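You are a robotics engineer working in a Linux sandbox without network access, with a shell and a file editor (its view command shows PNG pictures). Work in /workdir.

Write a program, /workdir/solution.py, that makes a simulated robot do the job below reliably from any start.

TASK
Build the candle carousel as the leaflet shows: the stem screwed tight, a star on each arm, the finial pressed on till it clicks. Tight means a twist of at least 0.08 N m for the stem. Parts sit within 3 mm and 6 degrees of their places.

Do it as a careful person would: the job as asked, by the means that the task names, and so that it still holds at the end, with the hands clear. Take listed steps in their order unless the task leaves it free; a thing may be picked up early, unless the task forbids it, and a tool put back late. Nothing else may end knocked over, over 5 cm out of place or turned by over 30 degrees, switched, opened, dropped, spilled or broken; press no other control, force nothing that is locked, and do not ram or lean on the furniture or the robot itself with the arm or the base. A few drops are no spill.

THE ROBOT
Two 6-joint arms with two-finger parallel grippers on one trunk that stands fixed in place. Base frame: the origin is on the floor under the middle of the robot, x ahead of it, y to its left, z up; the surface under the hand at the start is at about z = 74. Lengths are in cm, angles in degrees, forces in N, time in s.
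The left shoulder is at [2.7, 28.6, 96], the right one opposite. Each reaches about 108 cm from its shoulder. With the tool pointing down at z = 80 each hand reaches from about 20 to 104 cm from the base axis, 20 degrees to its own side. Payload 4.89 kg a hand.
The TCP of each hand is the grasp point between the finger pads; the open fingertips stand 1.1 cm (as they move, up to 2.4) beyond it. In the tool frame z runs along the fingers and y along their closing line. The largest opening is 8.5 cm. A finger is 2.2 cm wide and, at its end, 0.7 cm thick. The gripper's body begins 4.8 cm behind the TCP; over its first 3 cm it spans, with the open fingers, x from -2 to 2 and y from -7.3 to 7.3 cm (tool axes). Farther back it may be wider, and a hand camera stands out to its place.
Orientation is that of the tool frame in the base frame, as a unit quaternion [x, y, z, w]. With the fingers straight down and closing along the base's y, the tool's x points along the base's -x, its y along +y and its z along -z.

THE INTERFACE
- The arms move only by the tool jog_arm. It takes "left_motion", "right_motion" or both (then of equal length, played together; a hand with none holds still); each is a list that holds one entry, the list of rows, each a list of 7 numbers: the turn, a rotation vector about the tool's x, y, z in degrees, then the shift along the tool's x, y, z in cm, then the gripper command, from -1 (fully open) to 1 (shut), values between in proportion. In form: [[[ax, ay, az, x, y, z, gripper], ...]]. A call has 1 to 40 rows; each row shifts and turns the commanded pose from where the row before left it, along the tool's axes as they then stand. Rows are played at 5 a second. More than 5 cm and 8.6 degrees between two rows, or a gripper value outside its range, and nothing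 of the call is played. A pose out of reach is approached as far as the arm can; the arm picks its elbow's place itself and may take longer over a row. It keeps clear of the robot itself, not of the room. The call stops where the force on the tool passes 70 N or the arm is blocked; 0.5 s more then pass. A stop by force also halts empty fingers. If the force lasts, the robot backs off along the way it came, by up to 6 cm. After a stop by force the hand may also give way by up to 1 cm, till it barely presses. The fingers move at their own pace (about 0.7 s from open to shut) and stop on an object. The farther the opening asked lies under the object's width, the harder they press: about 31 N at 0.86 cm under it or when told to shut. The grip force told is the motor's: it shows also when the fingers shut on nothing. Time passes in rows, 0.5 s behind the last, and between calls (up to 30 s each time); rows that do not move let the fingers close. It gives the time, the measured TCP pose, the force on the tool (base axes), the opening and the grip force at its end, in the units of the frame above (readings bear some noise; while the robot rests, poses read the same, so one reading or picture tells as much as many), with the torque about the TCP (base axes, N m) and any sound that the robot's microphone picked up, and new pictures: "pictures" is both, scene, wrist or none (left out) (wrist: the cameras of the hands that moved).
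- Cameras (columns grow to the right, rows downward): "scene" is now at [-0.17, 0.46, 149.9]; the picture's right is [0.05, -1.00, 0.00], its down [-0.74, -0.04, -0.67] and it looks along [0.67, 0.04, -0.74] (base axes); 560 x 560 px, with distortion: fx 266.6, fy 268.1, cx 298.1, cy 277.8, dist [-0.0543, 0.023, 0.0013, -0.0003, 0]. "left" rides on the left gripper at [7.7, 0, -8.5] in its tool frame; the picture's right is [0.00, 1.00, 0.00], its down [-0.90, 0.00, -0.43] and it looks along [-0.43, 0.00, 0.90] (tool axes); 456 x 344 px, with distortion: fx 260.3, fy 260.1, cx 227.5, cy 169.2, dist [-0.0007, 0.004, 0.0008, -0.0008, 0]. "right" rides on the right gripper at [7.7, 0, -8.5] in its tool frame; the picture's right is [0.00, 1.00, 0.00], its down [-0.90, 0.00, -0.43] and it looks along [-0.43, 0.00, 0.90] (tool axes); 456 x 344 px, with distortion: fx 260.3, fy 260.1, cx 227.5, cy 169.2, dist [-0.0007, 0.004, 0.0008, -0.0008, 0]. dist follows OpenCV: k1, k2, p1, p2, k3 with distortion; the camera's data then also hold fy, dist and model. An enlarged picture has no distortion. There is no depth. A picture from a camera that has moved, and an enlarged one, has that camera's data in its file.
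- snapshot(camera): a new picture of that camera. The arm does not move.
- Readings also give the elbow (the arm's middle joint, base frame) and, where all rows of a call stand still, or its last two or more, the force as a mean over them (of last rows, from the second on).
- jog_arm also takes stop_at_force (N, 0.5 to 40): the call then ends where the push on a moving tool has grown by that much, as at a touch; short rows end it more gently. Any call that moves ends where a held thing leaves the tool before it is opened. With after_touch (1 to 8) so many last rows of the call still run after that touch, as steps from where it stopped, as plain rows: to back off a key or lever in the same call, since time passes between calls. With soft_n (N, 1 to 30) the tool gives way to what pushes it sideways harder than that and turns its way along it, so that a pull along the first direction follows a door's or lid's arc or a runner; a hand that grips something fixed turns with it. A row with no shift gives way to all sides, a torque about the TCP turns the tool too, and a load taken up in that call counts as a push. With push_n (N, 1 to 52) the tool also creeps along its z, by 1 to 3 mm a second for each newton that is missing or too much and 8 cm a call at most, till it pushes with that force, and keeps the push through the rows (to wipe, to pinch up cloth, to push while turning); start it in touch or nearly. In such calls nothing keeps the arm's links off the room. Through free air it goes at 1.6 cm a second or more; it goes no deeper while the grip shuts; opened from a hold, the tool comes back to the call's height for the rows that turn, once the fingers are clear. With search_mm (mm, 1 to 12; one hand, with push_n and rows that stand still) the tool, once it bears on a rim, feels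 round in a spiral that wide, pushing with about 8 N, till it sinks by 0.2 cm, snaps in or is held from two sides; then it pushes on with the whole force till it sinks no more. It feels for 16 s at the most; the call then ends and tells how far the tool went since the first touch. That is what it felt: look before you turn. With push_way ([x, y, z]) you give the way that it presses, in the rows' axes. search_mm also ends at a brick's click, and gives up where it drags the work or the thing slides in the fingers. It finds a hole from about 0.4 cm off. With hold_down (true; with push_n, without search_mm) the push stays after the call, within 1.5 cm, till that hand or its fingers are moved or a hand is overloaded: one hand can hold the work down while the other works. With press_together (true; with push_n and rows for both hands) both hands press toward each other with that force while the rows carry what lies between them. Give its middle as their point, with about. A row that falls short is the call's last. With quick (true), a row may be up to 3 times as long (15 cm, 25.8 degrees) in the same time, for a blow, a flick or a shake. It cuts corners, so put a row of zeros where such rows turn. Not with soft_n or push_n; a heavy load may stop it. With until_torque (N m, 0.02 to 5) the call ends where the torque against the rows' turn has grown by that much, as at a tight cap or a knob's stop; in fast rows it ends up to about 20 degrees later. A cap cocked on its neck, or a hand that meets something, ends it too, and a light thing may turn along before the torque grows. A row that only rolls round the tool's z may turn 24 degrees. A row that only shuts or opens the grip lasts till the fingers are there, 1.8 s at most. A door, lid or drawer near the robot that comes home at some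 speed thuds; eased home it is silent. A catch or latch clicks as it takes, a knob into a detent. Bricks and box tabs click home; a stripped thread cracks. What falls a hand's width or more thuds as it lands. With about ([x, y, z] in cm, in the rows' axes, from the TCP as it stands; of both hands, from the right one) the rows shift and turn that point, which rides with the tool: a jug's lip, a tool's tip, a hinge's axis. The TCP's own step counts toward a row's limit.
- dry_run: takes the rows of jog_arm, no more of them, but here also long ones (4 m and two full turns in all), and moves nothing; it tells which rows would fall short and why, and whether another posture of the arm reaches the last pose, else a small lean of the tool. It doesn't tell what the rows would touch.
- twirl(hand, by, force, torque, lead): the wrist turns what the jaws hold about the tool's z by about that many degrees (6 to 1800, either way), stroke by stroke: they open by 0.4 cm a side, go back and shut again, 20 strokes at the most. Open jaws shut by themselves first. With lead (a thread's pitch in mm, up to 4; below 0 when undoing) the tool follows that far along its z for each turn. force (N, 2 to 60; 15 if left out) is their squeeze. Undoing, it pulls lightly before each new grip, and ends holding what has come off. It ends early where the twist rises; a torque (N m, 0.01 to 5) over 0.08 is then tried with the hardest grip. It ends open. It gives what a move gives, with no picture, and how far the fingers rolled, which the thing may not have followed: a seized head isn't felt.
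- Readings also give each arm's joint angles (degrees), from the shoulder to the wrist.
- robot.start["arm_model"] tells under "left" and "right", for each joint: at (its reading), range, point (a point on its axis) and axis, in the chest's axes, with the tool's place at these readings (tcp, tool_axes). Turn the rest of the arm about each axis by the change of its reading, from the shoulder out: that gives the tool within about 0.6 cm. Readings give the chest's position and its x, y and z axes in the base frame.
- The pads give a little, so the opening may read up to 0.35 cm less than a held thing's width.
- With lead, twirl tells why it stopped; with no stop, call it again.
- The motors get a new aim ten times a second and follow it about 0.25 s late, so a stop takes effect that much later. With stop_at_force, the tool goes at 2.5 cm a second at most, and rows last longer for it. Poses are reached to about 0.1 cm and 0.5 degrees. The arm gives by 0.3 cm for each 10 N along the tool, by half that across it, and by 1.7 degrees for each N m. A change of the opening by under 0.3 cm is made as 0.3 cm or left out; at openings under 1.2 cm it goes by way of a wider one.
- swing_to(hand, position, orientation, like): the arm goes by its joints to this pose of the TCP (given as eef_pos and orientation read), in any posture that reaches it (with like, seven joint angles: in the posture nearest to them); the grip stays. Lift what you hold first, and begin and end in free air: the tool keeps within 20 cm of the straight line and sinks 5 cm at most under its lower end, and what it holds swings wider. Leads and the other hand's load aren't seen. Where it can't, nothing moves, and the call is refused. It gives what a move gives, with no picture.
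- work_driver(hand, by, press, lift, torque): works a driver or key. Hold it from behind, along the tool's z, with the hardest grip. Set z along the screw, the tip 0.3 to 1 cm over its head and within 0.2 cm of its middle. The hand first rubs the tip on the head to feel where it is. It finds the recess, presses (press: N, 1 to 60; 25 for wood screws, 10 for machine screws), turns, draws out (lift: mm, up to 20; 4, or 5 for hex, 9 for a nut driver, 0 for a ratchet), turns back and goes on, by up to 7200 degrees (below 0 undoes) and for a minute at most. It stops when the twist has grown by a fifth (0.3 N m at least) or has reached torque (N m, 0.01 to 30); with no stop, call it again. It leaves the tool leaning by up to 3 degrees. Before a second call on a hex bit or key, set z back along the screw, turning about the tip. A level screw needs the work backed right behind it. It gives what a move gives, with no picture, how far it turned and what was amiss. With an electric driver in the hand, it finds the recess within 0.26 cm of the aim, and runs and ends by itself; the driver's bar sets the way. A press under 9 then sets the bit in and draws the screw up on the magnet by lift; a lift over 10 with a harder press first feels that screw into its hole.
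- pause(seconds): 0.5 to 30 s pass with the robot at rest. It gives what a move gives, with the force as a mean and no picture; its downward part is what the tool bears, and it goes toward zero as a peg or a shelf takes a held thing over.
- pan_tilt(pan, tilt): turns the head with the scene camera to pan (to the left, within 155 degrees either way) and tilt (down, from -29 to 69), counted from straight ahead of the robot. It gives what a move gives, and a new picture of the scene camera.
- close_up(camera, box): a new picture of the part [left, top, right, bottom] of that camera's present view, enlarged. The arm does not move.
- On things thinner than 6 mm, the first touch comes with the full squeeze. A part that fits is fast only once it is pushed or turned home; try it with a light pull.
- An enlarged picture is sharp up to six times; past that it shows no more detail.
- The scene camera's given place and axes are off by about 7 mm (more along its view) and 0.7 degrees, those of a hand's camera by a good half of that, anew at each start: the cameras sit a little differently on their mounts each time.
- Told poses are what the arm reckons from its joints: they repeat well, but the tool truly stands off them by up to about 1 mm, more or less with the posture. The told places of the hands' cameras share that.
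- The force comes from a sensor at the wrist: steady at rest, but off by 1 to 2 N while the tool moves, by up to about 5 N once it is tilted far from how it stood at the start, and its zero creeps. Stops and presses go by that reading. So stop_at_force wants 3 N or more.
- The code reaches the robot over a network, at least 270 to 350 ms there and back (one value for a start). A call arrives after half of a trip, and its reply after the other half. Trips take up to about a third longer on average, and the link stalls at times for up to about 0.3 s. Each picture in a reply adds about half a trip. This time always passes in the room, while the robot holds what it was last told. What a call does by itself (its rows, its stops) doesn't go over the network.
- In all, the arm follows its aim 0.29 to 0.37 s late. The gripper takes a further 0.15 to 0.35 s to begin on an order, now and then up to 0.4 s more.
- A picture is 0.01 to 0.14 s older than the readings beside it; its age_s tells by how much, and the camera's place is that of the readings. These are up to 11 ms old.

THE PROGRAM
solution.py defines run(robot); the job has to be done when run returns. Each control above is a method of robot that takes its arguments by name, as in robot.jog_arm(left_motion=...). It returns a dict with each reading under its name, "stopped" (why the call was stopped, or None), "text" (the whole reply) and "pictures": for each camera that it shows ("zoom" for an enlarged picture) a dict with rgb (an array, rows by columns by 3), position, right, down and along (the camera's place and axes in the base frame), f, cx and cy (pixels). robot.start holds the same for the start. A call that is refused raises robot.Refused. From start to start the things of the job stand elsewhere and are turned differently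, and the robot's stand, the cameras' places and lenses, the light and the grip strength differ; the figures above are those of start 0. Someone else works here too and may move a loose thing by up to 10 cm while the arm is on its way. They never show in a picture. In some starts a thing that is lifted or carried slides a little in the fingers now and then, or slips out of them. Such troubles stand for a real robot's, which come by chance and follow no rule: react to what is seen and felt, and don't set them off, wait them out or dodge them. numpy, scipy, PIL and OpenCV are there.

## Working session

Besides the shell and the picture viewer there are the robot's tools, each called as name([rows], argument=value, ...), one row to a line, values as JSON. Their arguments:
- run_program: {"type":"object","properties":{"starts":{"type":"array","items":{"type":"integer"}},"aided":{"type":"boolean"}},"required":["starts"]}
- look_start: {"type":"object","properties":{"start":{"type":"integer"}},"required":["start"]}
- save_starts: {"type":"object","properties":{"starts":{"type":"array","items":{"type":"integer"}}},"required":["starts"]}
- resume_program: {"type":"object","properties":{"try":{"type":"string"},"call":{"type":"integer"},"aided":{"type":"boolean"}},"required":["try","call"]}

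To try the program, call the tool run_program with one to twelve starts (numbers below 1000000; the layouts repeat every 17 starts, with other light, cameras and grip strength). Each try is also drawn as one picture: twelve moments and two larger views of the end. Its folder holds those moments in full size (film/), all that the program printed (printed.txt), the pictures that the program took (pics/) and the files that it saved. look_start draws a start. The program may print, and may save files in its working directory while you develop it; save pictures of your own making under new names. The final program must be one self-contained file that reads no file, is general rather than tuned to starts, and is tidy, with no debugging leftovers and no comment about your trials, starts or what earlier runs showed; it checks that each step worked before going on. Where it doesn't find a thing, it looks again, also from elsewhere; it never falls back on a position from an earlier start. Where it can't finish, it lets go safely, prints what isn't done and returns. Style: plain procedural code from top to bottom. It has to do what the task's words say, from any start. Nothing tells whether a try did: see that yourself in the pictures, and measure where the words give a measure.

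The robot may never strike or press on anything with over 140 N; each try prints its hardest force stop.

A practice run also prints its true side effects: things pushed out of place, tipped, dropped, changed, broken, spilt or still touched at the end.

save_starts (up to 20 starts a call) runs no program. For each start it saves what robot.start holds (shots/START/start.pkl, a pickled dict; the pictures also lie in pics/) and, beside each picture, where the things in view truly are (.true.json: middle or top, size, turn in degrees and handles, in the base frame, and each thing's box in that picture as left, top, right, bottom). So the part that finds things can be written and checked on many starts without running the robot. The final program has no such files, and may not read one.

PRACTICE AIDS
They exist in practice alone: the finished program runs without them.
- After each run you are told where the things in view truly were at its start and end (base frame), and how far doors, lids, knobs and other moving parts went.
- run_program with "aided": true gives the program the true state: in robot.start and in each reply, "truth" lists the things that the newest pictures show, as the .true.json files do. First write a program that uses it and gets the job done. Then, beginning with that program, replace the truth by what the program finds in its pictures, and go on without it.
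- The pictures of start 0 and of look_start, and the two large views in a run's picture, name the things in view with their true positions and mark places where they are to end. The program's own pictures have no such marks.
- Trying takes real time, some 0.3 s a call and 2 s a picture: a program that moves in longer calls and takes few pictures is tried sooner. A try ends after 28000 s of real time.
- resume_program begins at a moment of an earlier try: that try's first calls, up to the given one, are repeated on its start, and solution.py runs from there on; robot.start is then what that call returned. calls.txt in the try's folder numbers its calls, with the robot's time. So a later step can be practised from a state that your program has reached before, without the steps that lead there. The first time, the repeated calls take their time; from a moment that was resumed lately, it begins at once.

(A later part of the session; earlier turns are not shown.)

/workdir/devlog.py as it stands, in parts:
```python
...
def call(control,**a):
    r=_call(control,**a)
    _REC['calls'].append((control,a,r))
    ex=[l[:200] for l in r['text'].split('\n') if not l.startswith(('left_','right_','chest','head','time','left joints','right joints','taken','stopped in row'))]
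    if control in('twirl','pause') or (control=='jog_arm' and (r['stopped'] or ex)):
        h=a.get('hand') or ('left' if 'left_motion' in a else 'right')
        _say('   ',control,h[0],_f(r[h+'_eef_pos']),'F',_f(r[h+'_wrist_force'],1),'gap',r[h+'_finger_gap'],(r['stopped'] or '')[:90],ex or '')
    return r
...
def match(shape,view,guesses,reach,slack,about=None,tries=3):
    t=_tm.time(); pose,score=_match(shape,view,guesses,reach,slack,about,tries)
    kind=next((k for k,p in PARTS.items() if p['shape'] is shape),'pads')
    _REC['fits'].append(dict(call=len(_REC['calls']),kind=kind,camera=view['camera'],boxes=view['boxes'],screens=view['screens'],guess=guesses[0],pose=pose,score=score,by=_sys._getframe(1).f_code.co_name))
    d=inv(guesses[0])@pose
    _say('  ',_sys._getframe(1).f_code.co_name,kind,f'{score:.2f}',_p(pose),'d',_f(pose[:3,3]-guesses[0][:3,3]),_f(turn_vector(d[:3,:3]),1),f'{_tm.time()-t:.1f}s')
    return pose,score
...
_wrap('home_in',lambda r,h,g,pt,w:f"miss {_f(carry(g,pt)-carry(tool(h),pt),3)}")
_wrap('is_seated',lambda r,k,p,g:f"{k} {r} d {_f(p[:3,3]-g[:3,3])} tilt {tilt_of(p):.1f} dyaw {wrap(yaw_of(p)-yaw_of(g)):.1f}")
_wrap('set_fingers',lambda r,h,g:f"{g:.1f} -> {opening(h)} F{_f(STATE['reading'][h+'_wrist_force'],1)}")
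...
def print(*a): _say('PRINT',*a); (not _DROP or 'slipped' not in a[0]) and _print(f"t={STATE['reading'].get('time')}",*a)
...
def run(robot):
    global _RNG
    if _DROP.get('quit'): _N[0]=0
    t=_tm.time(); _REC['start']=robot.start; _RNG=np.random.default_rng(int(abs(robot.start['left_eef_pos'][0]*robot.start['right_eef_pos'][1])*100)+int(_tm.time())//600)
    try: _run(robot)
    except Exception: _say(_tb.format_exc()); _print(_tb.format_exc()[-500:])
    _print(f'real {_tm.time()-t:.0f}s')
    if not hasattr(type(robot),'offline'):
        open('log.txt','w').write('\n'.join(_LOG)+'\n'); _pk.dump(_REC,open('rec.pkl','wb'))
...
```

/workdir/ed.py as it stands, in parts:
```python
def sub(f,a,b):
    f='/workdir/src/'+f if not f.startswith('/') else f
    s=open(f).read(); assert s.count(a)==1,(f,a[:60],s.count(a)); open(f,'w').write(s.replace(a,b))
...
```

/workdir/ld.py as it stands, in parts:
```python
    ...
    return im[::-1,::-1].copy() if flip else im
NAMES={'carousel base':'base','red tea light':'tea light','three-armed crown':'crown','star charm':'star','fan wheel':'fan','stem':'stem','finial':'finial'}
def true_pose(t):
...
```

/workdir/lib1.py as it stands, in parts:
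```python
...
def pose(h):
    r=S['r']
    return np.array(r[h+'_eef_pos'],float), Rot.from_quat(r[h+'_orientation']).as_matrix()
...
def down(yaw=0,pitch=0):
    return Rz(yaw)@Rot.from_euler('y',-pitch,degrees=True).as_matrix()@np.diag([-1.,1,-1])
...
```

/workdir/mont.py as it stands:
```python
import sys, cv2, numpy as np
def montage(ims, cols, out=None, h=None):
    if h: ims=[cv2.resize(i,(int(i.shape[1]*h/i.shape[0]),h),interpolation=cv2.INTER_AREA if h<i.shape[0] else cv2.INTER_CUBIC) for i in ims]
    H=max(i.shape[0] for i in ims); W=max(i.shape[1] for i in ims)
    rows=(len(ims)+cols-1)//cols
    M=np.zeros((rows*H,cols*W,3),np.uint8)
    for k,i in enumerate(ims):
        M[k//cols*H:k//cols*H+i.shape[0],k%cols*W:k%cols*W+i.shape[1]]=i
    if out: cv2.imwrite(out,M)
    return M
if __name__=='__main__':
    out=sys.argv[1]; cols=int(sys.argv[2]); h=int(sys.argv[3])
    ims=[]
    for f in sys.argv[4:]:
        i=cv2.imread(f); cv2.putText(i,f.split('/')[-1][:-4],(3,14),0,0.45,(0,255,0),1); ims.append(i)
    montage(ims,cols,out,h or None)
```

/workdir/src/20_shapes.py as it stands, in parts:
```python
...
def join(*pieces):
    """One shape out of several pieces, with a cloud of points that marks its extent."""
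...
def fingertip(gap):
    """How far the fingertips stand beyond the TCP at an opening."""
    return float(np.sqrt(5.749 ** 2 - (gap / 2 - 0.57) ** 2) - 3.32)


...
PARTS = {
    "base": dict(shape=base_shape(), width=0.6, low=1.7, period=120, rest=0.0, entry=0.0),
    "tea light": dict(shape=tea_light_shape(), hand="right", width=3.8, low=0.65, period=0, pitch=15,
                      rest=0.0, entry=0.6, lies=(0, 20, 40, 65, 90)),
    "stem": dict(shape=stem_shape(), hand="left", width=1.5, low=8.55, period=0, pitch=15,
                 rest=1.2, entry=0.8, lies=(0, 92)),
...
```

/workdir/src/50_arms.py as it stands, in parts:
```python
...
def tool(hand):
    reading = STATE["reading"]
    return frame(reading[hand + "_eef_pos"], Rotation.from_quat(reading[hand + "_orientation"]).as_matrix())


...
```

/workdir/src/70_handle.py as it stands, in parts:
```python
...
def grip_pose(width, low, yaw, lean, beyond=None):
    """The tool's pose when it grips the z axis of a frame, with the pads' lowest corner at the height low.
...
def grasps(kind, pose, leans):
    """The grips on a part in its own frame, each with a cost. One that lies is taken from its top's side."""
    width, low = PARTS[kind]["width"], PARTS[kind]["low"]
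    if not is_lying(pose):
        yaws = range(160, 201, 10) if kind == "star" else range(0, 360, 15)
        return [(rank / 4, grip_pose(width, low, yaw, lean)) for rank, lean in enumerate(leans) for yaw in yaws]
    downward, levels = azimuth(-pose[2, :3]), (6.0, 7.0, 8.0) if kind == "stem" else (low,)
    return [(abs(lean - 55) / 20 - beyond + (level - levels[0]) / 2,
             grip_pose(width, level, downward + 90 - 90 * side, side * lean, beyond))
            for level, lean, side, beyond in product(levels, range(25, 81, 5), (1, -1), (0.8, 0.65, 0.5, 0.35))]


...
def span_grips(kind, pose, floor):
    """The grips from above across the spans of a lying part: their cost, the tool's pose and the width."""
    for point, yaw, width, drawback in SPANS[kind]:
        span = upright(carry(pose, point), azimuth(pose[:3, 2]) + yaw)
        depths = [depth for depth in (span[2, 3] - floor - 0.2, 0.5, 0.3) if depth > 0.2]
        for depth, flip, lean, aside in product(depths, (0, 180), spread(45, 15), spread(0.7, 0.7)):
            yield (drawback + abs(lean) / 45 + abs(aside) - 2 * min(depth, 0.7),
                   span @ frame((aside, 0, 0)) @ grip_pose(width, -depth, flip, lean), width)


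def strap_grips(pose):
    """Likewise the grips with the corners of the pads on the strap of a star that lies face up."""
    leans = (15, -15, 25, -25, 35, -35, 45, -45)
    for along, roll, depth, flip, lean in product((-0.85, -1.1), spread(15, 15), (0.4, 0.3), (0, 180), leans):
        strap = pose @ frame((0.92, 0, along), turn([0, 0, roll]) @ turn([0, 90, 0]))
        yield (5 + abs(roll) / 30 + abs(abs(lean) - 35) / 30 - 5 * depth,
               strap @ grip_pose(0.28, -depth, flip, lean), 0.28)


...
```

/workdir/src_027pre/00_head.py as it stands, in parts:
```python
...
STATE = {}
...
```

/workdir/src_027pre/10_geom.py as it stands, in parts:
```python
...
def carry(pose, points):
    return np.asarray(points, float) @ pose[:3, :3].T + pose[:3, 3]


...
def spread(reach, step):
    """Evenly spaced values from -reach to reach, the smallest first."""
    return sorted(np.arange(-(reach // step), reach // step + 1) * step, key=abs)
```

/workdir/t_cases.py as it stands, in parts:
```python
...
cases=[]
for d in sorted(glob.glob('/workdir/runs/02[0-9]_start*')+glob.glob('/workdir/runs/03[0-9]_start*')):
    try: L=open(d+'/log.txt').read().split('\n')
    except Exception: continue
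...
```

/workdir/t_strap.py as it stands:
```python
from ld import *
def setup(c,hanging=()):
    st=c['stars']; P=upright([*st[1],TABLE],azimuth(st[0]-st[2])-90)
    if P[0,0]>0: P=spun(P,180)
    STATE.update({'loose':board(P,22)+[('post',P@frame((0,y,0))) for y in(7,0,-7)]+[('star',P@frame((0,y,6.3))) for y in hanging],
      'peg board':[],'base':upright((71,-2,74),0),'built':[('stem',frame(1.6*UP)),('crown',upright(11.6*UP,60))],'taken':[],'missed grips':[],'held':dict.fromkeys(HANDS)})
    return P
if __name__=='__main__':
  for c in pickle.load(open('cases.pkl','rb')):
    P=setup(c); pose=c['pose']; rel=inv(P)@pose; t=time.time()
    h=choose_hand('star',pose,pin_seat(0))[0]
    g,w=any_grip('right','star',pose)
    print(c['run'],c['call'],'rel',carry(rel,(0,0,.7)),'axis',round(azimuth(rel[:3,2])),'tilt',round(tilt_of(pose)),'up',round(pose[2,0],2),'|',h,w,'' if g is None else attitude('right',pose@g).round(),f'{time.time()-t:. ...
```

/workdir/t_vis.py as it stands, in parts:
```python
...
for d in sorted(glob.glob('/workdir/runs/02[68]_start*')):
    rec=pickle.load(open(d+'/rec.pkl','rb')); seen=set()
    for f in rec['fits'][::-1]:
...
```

View /workdir/v/show.png

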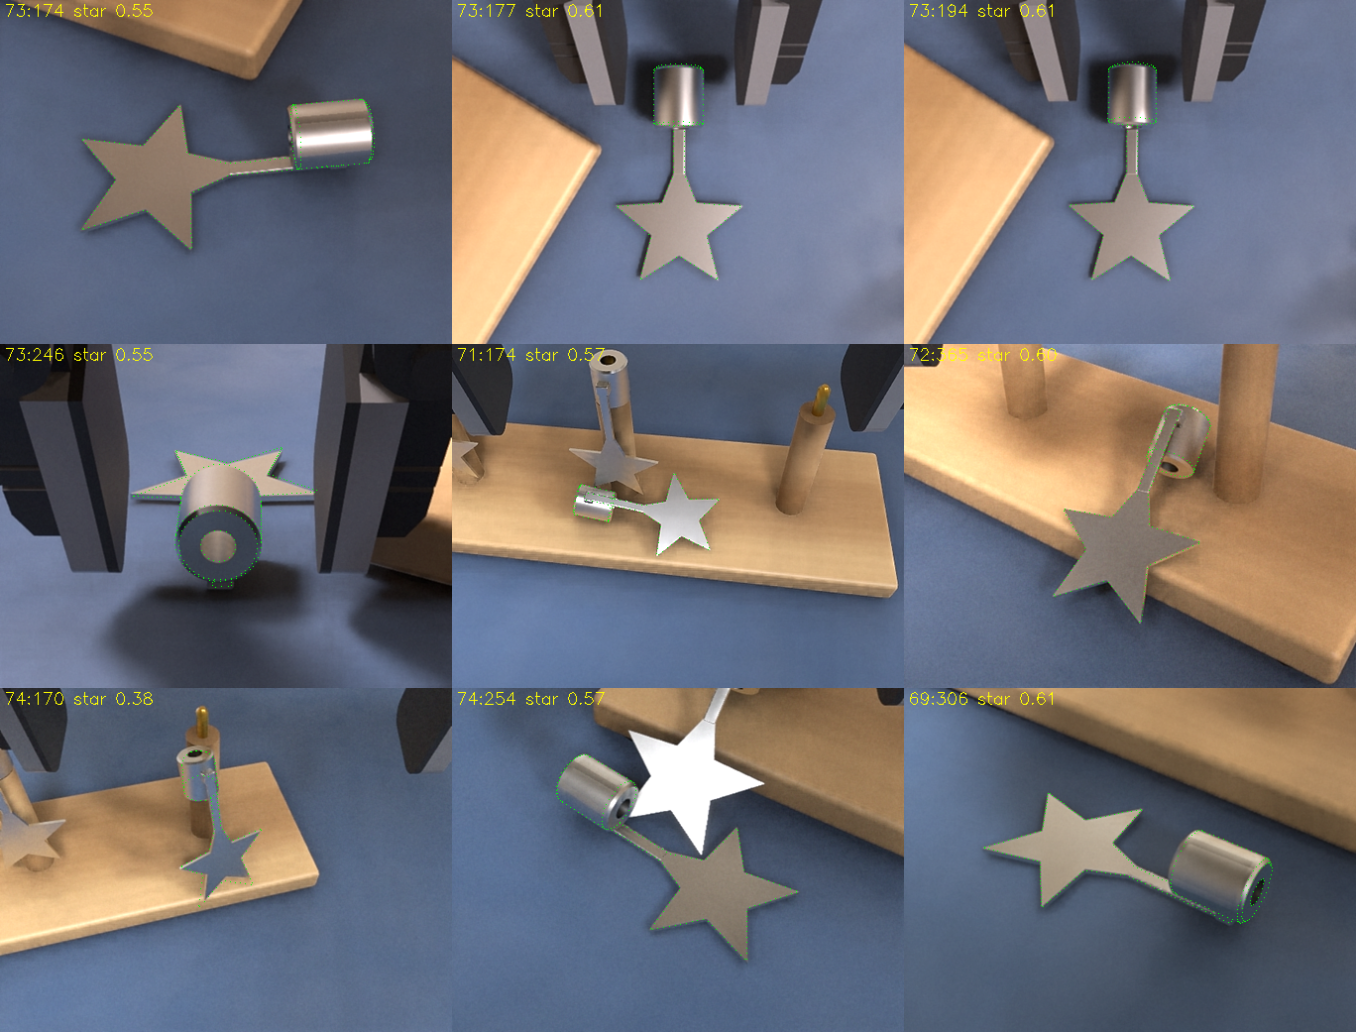

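```bash
cd /workdir && cat > t_depth.py <<'EOF'
from ld import *
import re
out=[]
ang=np.radians(np.arange(0,91,10))
for d in sorted(glob.glob('/workdir/runs/02[0-9]_start*')+glob.glob('/workdir/runs/03[0-9]_start*')):
    try: L=open(d+'/log.txt').read().split('\n')
    except Exception: continue
    rec=None
    for i,l in enumerate(L):
        m=re.match(r'\[(\d+)\|.*set_fingers 0.0 -> ([\d.]+)',l)
        if not(m and 'home_in' in ''.join(L[i-2:i])): continue
        k=[re.match(r'\[(\d+)\|.*sight (tea light|\w+) .*tilt (\d+)',x) for x in L[i-8:i]]; k=[x for x in k if x]
        if not k or int(k[-1].group(3))<25: continue
        rec=rec or pickle.load(open(d+'/rec.pkl','rb')); kind=k[-1].group(2)
        f=[f for f in rec['fits'] if f['call']==int(k[-1].group(1))][-1]; pose=f['pose'].copy(); pose[2,3]=max(pose[2,3],f['guess'][2,3]-0.05)
        c=rec['calls'][int(m.group(1))-1]; hand='left' if 'left_motion' in c[1] else 'right'
        r=next(x[2] for x in rec['calls'][int(m.group(1))-2::-1] if 'left_eef_pos' in x[2])
        STATE['reading']=r; T=tool(hand); w=PARTS[kind]['width']; tip=fingertip(w)
        pad=np.array([(s*(0.5+0.6*np.sin(a)),0,tip-0.6+0.6*np.cos(a)) for s in(-1,1) for a in ang]+[(x,0,tip) for x in np.arange(-.5,.5,.1)]+[(s*1.1,0,tip-z) for s in(-1,1) for z in np.arange(.6,3,.1)])
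        P=carry(inv(pose)@T,pad); down=-pose[2,:3].copy(); down[2]=0; down/=norm(down)
        depth=P@down; lo,hi={'star':(0.1,1.3),'finial':(0.1,1.7),'stem':(2,10),'tea light':(0,1.5)}.get(kind,(0,9))
        ins=(P[:,2]>lo)&(P[:,2]<hi); deep=P[ins&(depth>0.1)]
        after=next((x for x in L[i+1:i+60] if 'PRINT' in x or 'is_seated' in x and 'True' in x or 'lay_out' in x),'')
        print(d[-11:],m.group(1),kind,'gap',m.group(2),f"depth {depth[ins].max() if ins.any() else -9:.2f} all {depth.max():.2f} len {np.ptp(deep[:,2]) if len(deep) else 0:.2f} tipz {carry(T,pad)[:,2].min():.2f} up {pose[2,0]:.1f} |",after.split('] ')[-1][:50].replace('PRINT Setback: ',''))
EOF
python3 t_depth.py | grep -v " stem " | cut -c2-
```

```text
020_start0 201 star gap 1.23 depth 0.52 all 0.80 len 0.57 tipz 74.35 up 1.0 | is_seated star True d (0.07 -0.03 -0.15) tilt 0.9 
020_start1 187 star gap 1.25 depth 0.19 all 0.37 len 0.07 tipz 74.41 up -1.0 | is_seated star True d (-0.00 -0.05 -0.25) tilt 0.4
020_start1 426 finial gap 2.59 depth 0.53 all 0.53 len 0.02 tipz 74.17 up -1.0 | lay_out (69.79 -21.01 74.72) yaw 5.2 tilt 89.1
020_start1 441 finial gap 1.44 depth 0.40 all 0.45 len 0.42 tipz 74.30 up -1.0 | is_seated finial True d (-0.11 -0.02 0.08) tilt 0.
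20_start10 224 star gap 1.25 depth 0.60 all 0.82 len 0.66 tipz 74.48 up 0.9 | is_seated star True d (-0.03 0.08 0.05) tilt 0.4 d
20_start10 535 finial gap 2.61 depth 0.60 all 0.60 len 0.04 tipz 74.18 up -1.0 | lay_out (70.94 -22.38 74.69) yaw 158.0 tilt 87.9
20_start10 549 finial gap 1.44 depth 0.47 all 0.53 len 0.50 tipz 74.29 up -1.0 | is_seated finial True d (-0.08 -0.01 -0.08) tilt 1
20_start12 198 star gap 1.23 depth 0.23 all 0.51 len 0.16 tipz 74.37 up -1.0 | is_seated star True d (-0.00 -0.05 -0.10) tilt 0.3
20_start12 418 finial gap 1.44 depth 0.53 all 0.58 len 0.58 tipz 74.18 up -1.0 | the seat of the finial is out of re
020_start2 227 star gap 1.25 depth 0.41 all 0.69 len 0.41 tipz 74.17 up -1.0 | is_seated star True d (-0.04 -0.02 -0.15) tilt 1.3
020_start2 519 finial gap 1.44 depth 0.49 all 0.55 len 0.50 tipz 75.07 up -1.0 | is_seated finial True d (-0.02 -0.01 0.12) tilt 0.
020_start3 1583 finial gap 0.0 depth 0.42 all 0.42 len 0.02 tipz 75.23 up -1.0 | the finial was not where the finger
020_start3 1612 finial gap 2.58 depth 0.57 all 0.57 len 0.00 tipz 74.27 up -1.0 | lay_out (69.28 -22.64 74.74) yaw 110.1 tilt 89.8
020_start3 1626 finial gap 1.43 depth 0.41 all 0.46 len 0.42 tipz 74.24 up -1.0 | is_seated finial True d (-0.03 0.04 0.08) tilt 0.5
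020_start4 233 star gap 1.25 depth 0.37 all 0.63 len 0.31 tipz 74.25 up -1.0 | the star would not go on.
020_start4 359 star gap 1.25 depth 0.23 all 0.50 len 0.16 tipz 74.40 up -1.0 | is_seated star True d (-0.00 0.08 -0.08) tilt 0.7 
020_start4 427 star gap 1.25 depth 0.62 all 0.62 len 1.08 tipz 74.27 up -1.0 | lay_out (70.04 -21.73 74.95) yaw -101.7 tilt 93.2
020_start4 441 star gap 1.25 depth 0.41 all 0.62 len 0.65 tipz 74.19 up -1.0 | is_seated star True d (0.01 0.03 -0.19) tilt 0.4 d
020_start5 186 star gap 1.4 depth 0.07 all 0.12 len 0.00 tipz 74.32 up 0.4 | the star slipped out of the fingers
020_start5 204 star gap 1.15 depth 0.20 all 0.28 len 0.09 tipz 74.23 up 0.6 | lay_out (69.97 -22.20 74.53) yaw -17.2 tilt 71.0
020_start5 219 star gap 1.24 depth 0.59 all 0.81 len 0.65 tipz 74.32 up 0.9 | is_seated star True d (0.00 0.02 -0.22) tilt 0.2 d
020_start7 189 star gap 1.15 depth 0.17 all 0.34 len 0.19 tipz 74.53 up -1.0 | the seat of the star is out of reac
020_start8 1517 finial gap 0.0 depth 0.36 all 0.42 len 0.34 tipz 74.30 up -1.0 | the finial was not where the finger
020_start8 1534 finial gap 1.43 depth 0.43 all 0.53 len 0.87 tipz 74.26 up -1.0 | the finial slipped out of the finge
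020_start8 1555 finial gap 1.43 depth 0.51 all 0.62 len 0.93 tipz 74.18 up -1.0 | is_seated finial True d (-0.04 -0.03 0.04) tilt 0.
21_start11 249 star gap 1.16 depth 0.25 all 0.42 len 0.48 tipz 74.53 up 0.9 | is_seated star True d (-0.00 0.06 -0.11) tilt 0.2 
21_start13 313 star gap 1.15 depth 0.08 all 0.35 len 0.00 tipz 74.22 up 0.9 | is_seated star True d (0.00 0.01 -0.14) tilt 0.1 d
21_start14 240 star gap 1.24 depth 0.22 all 0.39 len 0.07 tipz 74.52 up -1.0 | the star slipped out of the fingers
21_start14 259 star gap 1.24 depth 0.56 all 0.62 len 0.41 tipz 74.33 up -1.0 | is_seated star True d (-0.06 -0.06 -0.23) tilt 2.4
21_start15 384 finial gap 2.6 depth 0.54 all 0.54 len 0.02 tipz 74.15 up -1.0 | lay_out (70.01 -22.91 74.67) yaw 176.9 tilt 89.3
21_start15 400 finial gap 1.45 depth 0.37 all 0.47 len 0.54 tipz 74.27 up -1.0 | is_seated finial True d (-0.01 -0.04 0.09) tilt 0.
21_start16 247 star gap 1.24 depth 0.57 all 0.79 len 0.66 tipz 74.40 up 0.9 | is_seated star True d (-0.00 0.06 -0.14) tilt 0.2 
022_start5 70 tea light gap 3.76 depth 0.28 all 0.74 len 0.15 tipz 75.86 up -0.6 | is_seated tea light True d (0.05 0.04 0.08) tilt 0
24_start34 287 finial gap 1.44 depth 0.39 all 0.44 len 0.42 tipz 74.17 up -1.0 | is_seated finial True d (-0.02 0.06 0.11) tilt 0.5
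24_start37 284 star gap 0.0 depth -9.00 all 0.85 len 0.00 tipz 81.75 up 0.8 | the star was not where the fingers 
24_start41 292 finial gap 1.44 depth 0.42 all 0.53 len 0.85 tipz 74.17 up -1.0 | is_seated finial True d (-0.02 0.00 0.13) tilt 0.4
25_start54 181 star gap 1.15 depth 0.68 all 0.89 len 0.83 tipz 75.29 up 0.9 | is_seated star True d (-0.02 -0.03 -0.20) tilt 0.4
26_start55 281 star gap 1.25 depth 0.63 all 0.89 len 0.74 tipz 74.46 up 0.9 | is_seated star True d (0.02 -0.04 -0.17) tilt 0.3 
26_start56 369 star gap 0.0 depth -9.00 all -0.10 len 0.00 tipz 74.15 up 0.9 | the star was not where the fingers 
26_start56 386 star gap 0.0 depth -9.00 all 0.05 len 0.00 tipz 74.36 up 0.8 | the star was not where the fingers 
26_start56 522 star gap 2.07 depth -9.00 all 0.31 len 0.00 tipz 74.20 up 0.8 | the star was not where the fingers 
26_start56 578 star gap 5.16 depth -9.00 all -0.01 len 0.00 tipz 74.27 up 0.9 | the star slipped out of the fingers
26_start57 286 star gap 1.24 depth 0.68 all 0.68 len 1.17 tipz 74.24 up -1.0 | lay_out (70.40 -21.88 74.90) yaw -142.6 tilt 92.8
26_start57 301 star gap 1.24 depth 0.20 all 0.41 len 0.08 tipz 74.35 up -1.0 | is_seated star True d (-0.03 0.02 -0.21) tilt 2.4 
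26_start59 305 star gap 1.25 depth 0.16 all 0.16 len 0.51 tipz 74.62 up 0.9 | lay_out (70.38 -22.28 74.59) yaw 156.8 tilt 71.5
26_start59 319 star gap 1.25 depth 0.52 all 0.80 len 0.57 tipz 74.39 up 0.9 | is_seated star True d (0.06 -0.02 -0.12) tilt 0.2 
26_start59 449 finial gap 1.45 depth 0.54 all 0.59 len 0.58 tipz 74.17 up -0.9 | 
28_start63 242 star gap 1.25 depth 0.54 all 0.82 len 0.57 tipz 74.39 up 0.9 | is_seated star True d (-0.05 -0.04 -0.11) tilt 0.9
28_start63 318 star gap 1.44 depth 0.14 all 0.14 len 0.81 tipz 75.58 up 0.9 | lay_out (70.20 -22.30 75.73) yaw -146.8 tilt 77.2
28_start63 333 star gap 1.18 depth 0.45 all 0.74 len 0.49 tipz 75.54 up 0.9 | is_seated star True d (0.15 -0.02 -0.12) tilt 1.4 
28_start64 174 star gap 1.15 depth 0.38 all 0.56 len 0.66 tipz 75.60 up 0.9 | is_seated star True d (-0.03 -0.01 -0.20) tilt 0.4
28_start64 237 star gap 1.25 depth 0.42 all 0.69 len 0.41 tipz 74.18 up -1.0 | is_seated star True d (0.00 0.02 -0.22) tilt 0.8 d
28_start65 198 star gap 1.24 depth 0.53 all 0.80 len 0.57 tipz 74.42 up 0.9 | is_seated star True d (0.00 -0.02 -0.19) tilt 0.4 
28_start66 185 star gap 1.22 depth 0.51 all 0.68 len 0.36 tipz 74.31 up -1.0 | is_seated star True d (-0.04 -0.04 -0.20) tilt 0.2
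28_start66 231 star gap 1.22 depth 0.47 all 0.69 len 0.49 tipz 74.31 up -1.0 | is_seated star True d (0.02 -0.08 -0.11) tilt 0.2 
28_start66 300 star gap 1.22 depth 0.29 all 0.47 len 0.14 tipz 74.57 up -1.0 | the star can't be made out in the f
28_start67 209 star gap 1.22 depth 0.11 all 0.11 len 0.10 tipz 74.77 up -1.0 | lay_out (70.24 -22.16 74.92) yaw 107.0 tilt 92.6
28_start67 224 star gap 1.22 depth 0.50 all 0.56 len 0.35 tipz 74.29 up -1.0 | is_seated star True d (0.03 -0.00 -0.26) tilt 1.2 
28_start68 190 star gap 0.32 depth -0.10 all -0.09 len 0.00 tipz 75.82 up 0.9 | the star was not where the fingers 
29_start69 237 star gap 0.32 depth -1.56 all -0.61 len 0.00 tipz 75.59 up 0.8 | lay_out (70.28 -21.93 74.57) yaw 176.3 tilt 71.7
29_start69 251 star gap 1.25 depth 0.54 all 0.82 len 0.57 tipz 74.35 up 0.9 | is_seated star True d (0.02 -0.04 -0.20) tilt 0.8 
29_start69 387 star gap 1.25 depth 0.23 all 0.34 len 0.08 tipz 74.57 up -1.0 | is_seated star True d (-0.05 0.05 -0.23) tilt 0.1 
29_start70 184 star gap 1.17 depth 0.39 all 0.67 len 0.41 tipz 74.31 up 0.9 | is_seated star True d (-0.02 0.01 -0.16) tilt 0.7 
29_start70 243 star gap 1.25 depth 0.70 all 0.70 len 1.10 tipz 74.18 up -1.0 | lay_out (70.19 -21.88 74.96) yaw -167.0 tilt 92.9
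29_start70 257 star gap 1.25 depth 0.33 all 0.61 len 0.25 tipz 74.21 up -1.0 | is_seated star True d (0.05 0.05 -0.08) tilt 0.3 d
29_start72 237 star gap 0.29 depth -1.39 all -0.57 len 0.00 tipz 75.47 up 0.8 | the star slipped out of the fingers
29_start72 255 star gap 1.23 depth 0.48 all 0.76 len 0.49 tipz 74.39 up 1.0 | is_seated star True d (-0.00 -0.03 -0.18) tilt 1.2
29_start72 406 star gap 0.33 depth -1.77 all -0.70 len 0.00 tipz 75.72 up 0.8 | the star slipped out of the fingers
29_start73 178 star gap 0.0 depth 0.02 all 0.29 len 0.00 tipz 74.55 up -1.0 | the star was not where the fingers 
29_start73 195 star gap 0.0 depth 0.07 all 0.31 len 0.00 tipz 74.50 up -1.0 | the star was not where the fingers 
29_start73 213 star gap 0.0 depth 0.08 all 0.30 len 0.00 tipz 74.56 up -1.0 | the star was not where the fingers 
29_start73 230 star gap 0.0 depth 0.00 all 0.27 len 0.00 tipz 74.55 up -1.0 | the star was not where the fingers 
29_start73 248 star gap 0.0 depth 0.01 all 0.12 len 0.00 tipz 74.74 up -1.0 | the star was not where the fingers 
```

```bash
cd /workdir && python3 - <<'EOF'
from ed import *
sub('70_handle.py','''    return [(abs(lean - 55) / 20 - beyond + (level - levels[0]) / 2,
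             grip_pose(width, level, downward + 90 - 90 * side, side * lean, beyond))
            for level, lean, side, beyond in product(levels, range(25, 81, 5), (1, -1), (0.8, 0.65, 0.5, 0.35))]
''','''    depths = (0.8, 0.7, 0.6, 0.5) if kind == "star" else (0.8, 0.65, 0.5, 0.35)
    return [(abs(lean - 55) / 20 + 3 * (0.8 - beyond) + (level - levels[0]) / 2,
             grip_pose(width, level, downward + 90 - 90 * side, side * lean, beyond))
            for level, lean, side, beyond in product(levels, range(25, 81, 5), (1, -1), depths)]
''')
sub('70_handle.py','''        depths = [depth for depth in (span[2, 3] - floor - 0.2, 0.5, 0.3) if depth > 0.2]
        for depth, flip, lean, aside in product(depths, (0, 180), spread(45, 15), spread(0.7, 0.7)):
            yield (drawback + abs(lean) / 45 + abs(aside) - 2 * min(depth, 0.7),
''','''        depths = [depth for depth in (span[2, 3] - floor - 0.2, 0.55, 0.4) if depth > 0.3]
        for depth, flip, lean, aside in product(depths, (0, 180), spread(45, 15), spread(0.5, 0.5)):
            yield (drawback + abs(lean) / 45 + abs(aside) + 4 * max(0.7 - depth, 0),
''')
sub('70_handle.py','''yield (5 + abs(roll) / 30 + abs(abs(lean) - 35) / 30 - 5 * depth,''','''yield (6 + abs(roll) / 30 + abs(abs(lean) - 35) / 30 - 5 * depth,''')
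EOF
python3 t_cases.py; python3 t_strap.py | cut -c5-
```

```text
39
_start8 751 rel [-3.69 10.09 -0.84] axis 89 tilt 89 up 0.49 | None None  0.1s
start14 236 rel [ 5.87 -9.33  0.99] axis -80 tilt 91 up -1.0 | right 1.24 [ 14.   6. -45.  82.] 0.4s
start35 306 rel [-1.39 -5.33  8.98] axis 99 tilt 92 up -0.63 | None None  0.1s
start37 237 rel [-2.94 10.78  4.53] axis 89 tilt 86 up -0.46 | right 1.24 [-15.   0.  15. -89.] 1.2s
start54 176 rel [-1.17  9.6   1.86] axis 146 tilt 78 up 0.9 | None 1.24 [-10.   0.   0. -38.] 0.3s
start56 362 rel [ 4.75 -0.97  0.81] axis 130 tilt 71 up 0.95 | None 0.28 [ 11. -26. -37. -51.] 0.3s
start56 382 rel [5.12 0.72 0.71] axis 72 tilt 82 up 0.82 | None 0.28 [ -8. -35.  24.  87.] 0.3s
start56 518 rel [4.82 1.3  0.68] axis 75 tilt 85 up 0.79 | None 0.28 [-10. -37.  29. -90.] 0.2s
start56 537 rel [4.45 2.39 0.77] axis -91 tilt 102 up 0.6 | None None  0.2s
start56 574 rel [4.44 2.51 0.75] axis 89 tilt 78 up 0.9 | None 0.28 [-10. -16.  27. -74.] 0.2s
start56 595 rel [ 3.84 -4.8   1.86] axis -117 tilt 87 up -0.9 | None 1.24 [ 2.  0.  0. 63.] 0.1s
start56 719 rel [4.34 2.16 0.71] axis -85 tilt 102 up -0.71 | None None  0.1s
start57 282 rel [  2.85 -14.82   0.94] axis -163 tilt 93 up -1.0 | None 1.24 [ 5.  0.  0. 17.] 0.1s
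start59 301 rel [ 5.47 -2.62  0.79] axis 168 tilt 71 up 0.95 | None 1.24 [  2.   0.   0. -28.] 0.2s
start62 282 rel [4.24 3.24 0.62] axis 75 tilt 86 up 0.77 | None 0.28 [ 11. -20. -51.  63.] 0.2s
start63 237 rel [8.08 0.54 0.79] axis -66 tilt 72 up 0.95 | right 1.24 [ -1.  -0.   0. -55.] 1.0s
start63 299 rel [-0.92  2.01  1.87] axis 137 tilt 76 up 0.94 | None None  0.1s
start64 169 rel [ 1.03 -1.36  1.8 ] axis -103 tilt 81 up 0.91 | None None  0.2s
start64 232 rel [ 8.77 -8.4   0.94] axis 3 tilt 91 up -1.0 | right 1.24 [2. 0. 0. 7.] 0.3s
start64 324 rel [-5.2   3.7   0.62] axis -139 tilt 89 up 1.0 | None None  0.1s
start64 334 rel [-6.13  4.2   0.72] axis -131 tilt 106 up 0.08 | None 1.24 [-12. -13.  27.  64.] 0.1s
start64 344 rel [-7.    5.18  0.94] axis -97 tilt 93 up -1.0 | None None  0.0s
start65 265 rel [ 0.86 -2.75  2.01] axis -154 tilt 59 up 0.85 | None 0.28 [  3. -11. -19.  12.] 0.1s
start66 181 rel [8.58 5.88 1.01] axis -6 tilt 92 up -1.0 | right 1.24 [-6. -0.  0. -2.] 0.3s
start67 203 rel [ 5.62 11.27  0.89] axis 143 tilt 93 up -1.0 | None 1.24 [-11.  12.  10. -39.] 0.3s
start67 359 rel [ 1.58 -2.27  1.94] axis -158 tilt 74 up 0.38 | None None  0.1s
start68 185 rel [0.23 5.62 2.1 ] axis 176 tilt 64 up 0.9 | None 0.28 [ -2. -11.   3.   4.] 0.3s
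start68 205 rel [0.64 5.41 2.14] axis -169 tilt 58 up 0.84 | None 0.28 [-0. -8. -1. 15.] 0.3s
start68 296 rel [ 2.39 -9.27  2.07] axis -133 tilt 61 up 0.87 | None 0.28 [ 14. -13. -14.  26.] 0.2s
start69 233 rel [1.3  5.76 2.13] axis 170 tilt 55 up 0.82 | None 0.28 [-2.  0.  0. -6.] 0.2s
start69 306 rel [5.84 6.25 0.94] axis 94 tilt 92 up -1.0 | None None  0.2s
start71 178 rel [ 1.61 -1.01  1.92] axis -90 tilt 80 up 0.91 | None 0.28 [-17. -41.  45.  85.] 0.3s
start72 191 rel [-0.09  5.4   2.07] axis -170 tilt 63 up 0.89 | None 0.28 [ -3. -12.  -2.  10.] 0.2s
start72 232 rel [ 0.89 -1.69  2.08] axis 172 tilt 58 up 0.84 | None 0.28 [ 0. -8.  2. -8.] 0.2s
start72 385 rel [0.22 5.35 2.07] axis -164 tilt 61 up 0.87 | None 0.28 [ -2. -15.  -4.  10.] 0.1s
start72 401 rel [1.08 5.02 2.06] axis -168 tilt 59 up 0.85 | None 0.28 [ -1. -17.  -4.  10.] 0.1s
start73 174 rel [ 4.27 12.91  0.94] axis 122 tilt 93 up -1.0 | right 1.24 [  0. -29. -36. -47.] 0.2s
start73 243 rel [ 4.75 12.    0.95] axis 122 tilt 93 up -1.0 | None 1.24 [-16.  24.  19. -37.] 0.1s
start74 225 rel [ 5.77 -9.44  1.01] axis -101 tilt 93 up -1.0 | None 1.24 [-12.   6.  45. -81.] 0.1s
```

```bash
cd /workdir && awk 'length>120 {print FILENAME": "FNR}' src/*.py; cat mk.sh; wc -l src/*.py; ls
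```

```text
#!/bin/sh
# dev build: sources + logging wrapper;  "./mk.sh final" leaves the wrapper out; "./mk.sh drop 'star=2,stem=1'" forces drops
cd /workdir
python3 -c "
import glob
open('solution.py','w').write('\n\n\n'.join(open(f).read().strip('\n') for f in sorted(glob.glob('src/*.py')))+'\n')"
if [ "$1" != final ]; then sed "s/_DROP=dict(%s)/_DROP=dict($2)/" devlog.py >> solution.py; fi; python3 -c "import solution"
   27 src/00_head.py
   73 src/10_geom.py
  149 src/20_shapes.py
  220 src/30_edges.py
  101 src/40_colour.py
  288 src/50_arms.py
  226 src/60_look.py
  115 src/65_stray.py
  326 src/70_handle.py
  269 src/80_job.py
 1794 total
P0.pkl
P1.pkl
P2.pkl
P3.pkl
P4.pkl
cal1.pkl
cal1.py
cases.pkl
d2.py
d3.py
d4.py
d5.py
d6.py
d7.py
dev_survey.py
devlog.py
dims.py
dv.py
ed.py
ld.py
lg.sh
lib0.py
lib1.py
mk.sh
mont.py
o0.txt
o1.txt
o_star.txt
old
park.pkl
pics
rec12.pkl
runs
search_set.pkl
shots
show.py
solution.py
src
src_015
src_020
src_024
src_025
src_027pre
start0
t_arm.py
t_bias.py
t_cases.py
t_cast.py
t_chg.py
t_cl.py
t_col.py
t_dbg.py
t_depth.py
t_drops.py
t_fb.py
t_fb2.py
t_fb3.py
t_fin.py
t_foot.py
t_free.py
t_grasp.py
t_hop.py
t_kin.py
t_lee.py
t_load.py
t_m.py
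t_mkpark.py
t_mkset.py
t_ml.py
t_nat.py
t_plank.py
t_post.py
t_put.py
t_re.py
t_roll.py
t_s2.py
t_s3.py
t_s4.py
t_sb.py
t_scores.py
t_search.py
t_seat.py
t_star.py
t_strap.py
t_survey.py
t_three.py
t_truth.py
t_two.py
t_two2.py
t_vis.py
t_wb.py
three.pkl
v
```

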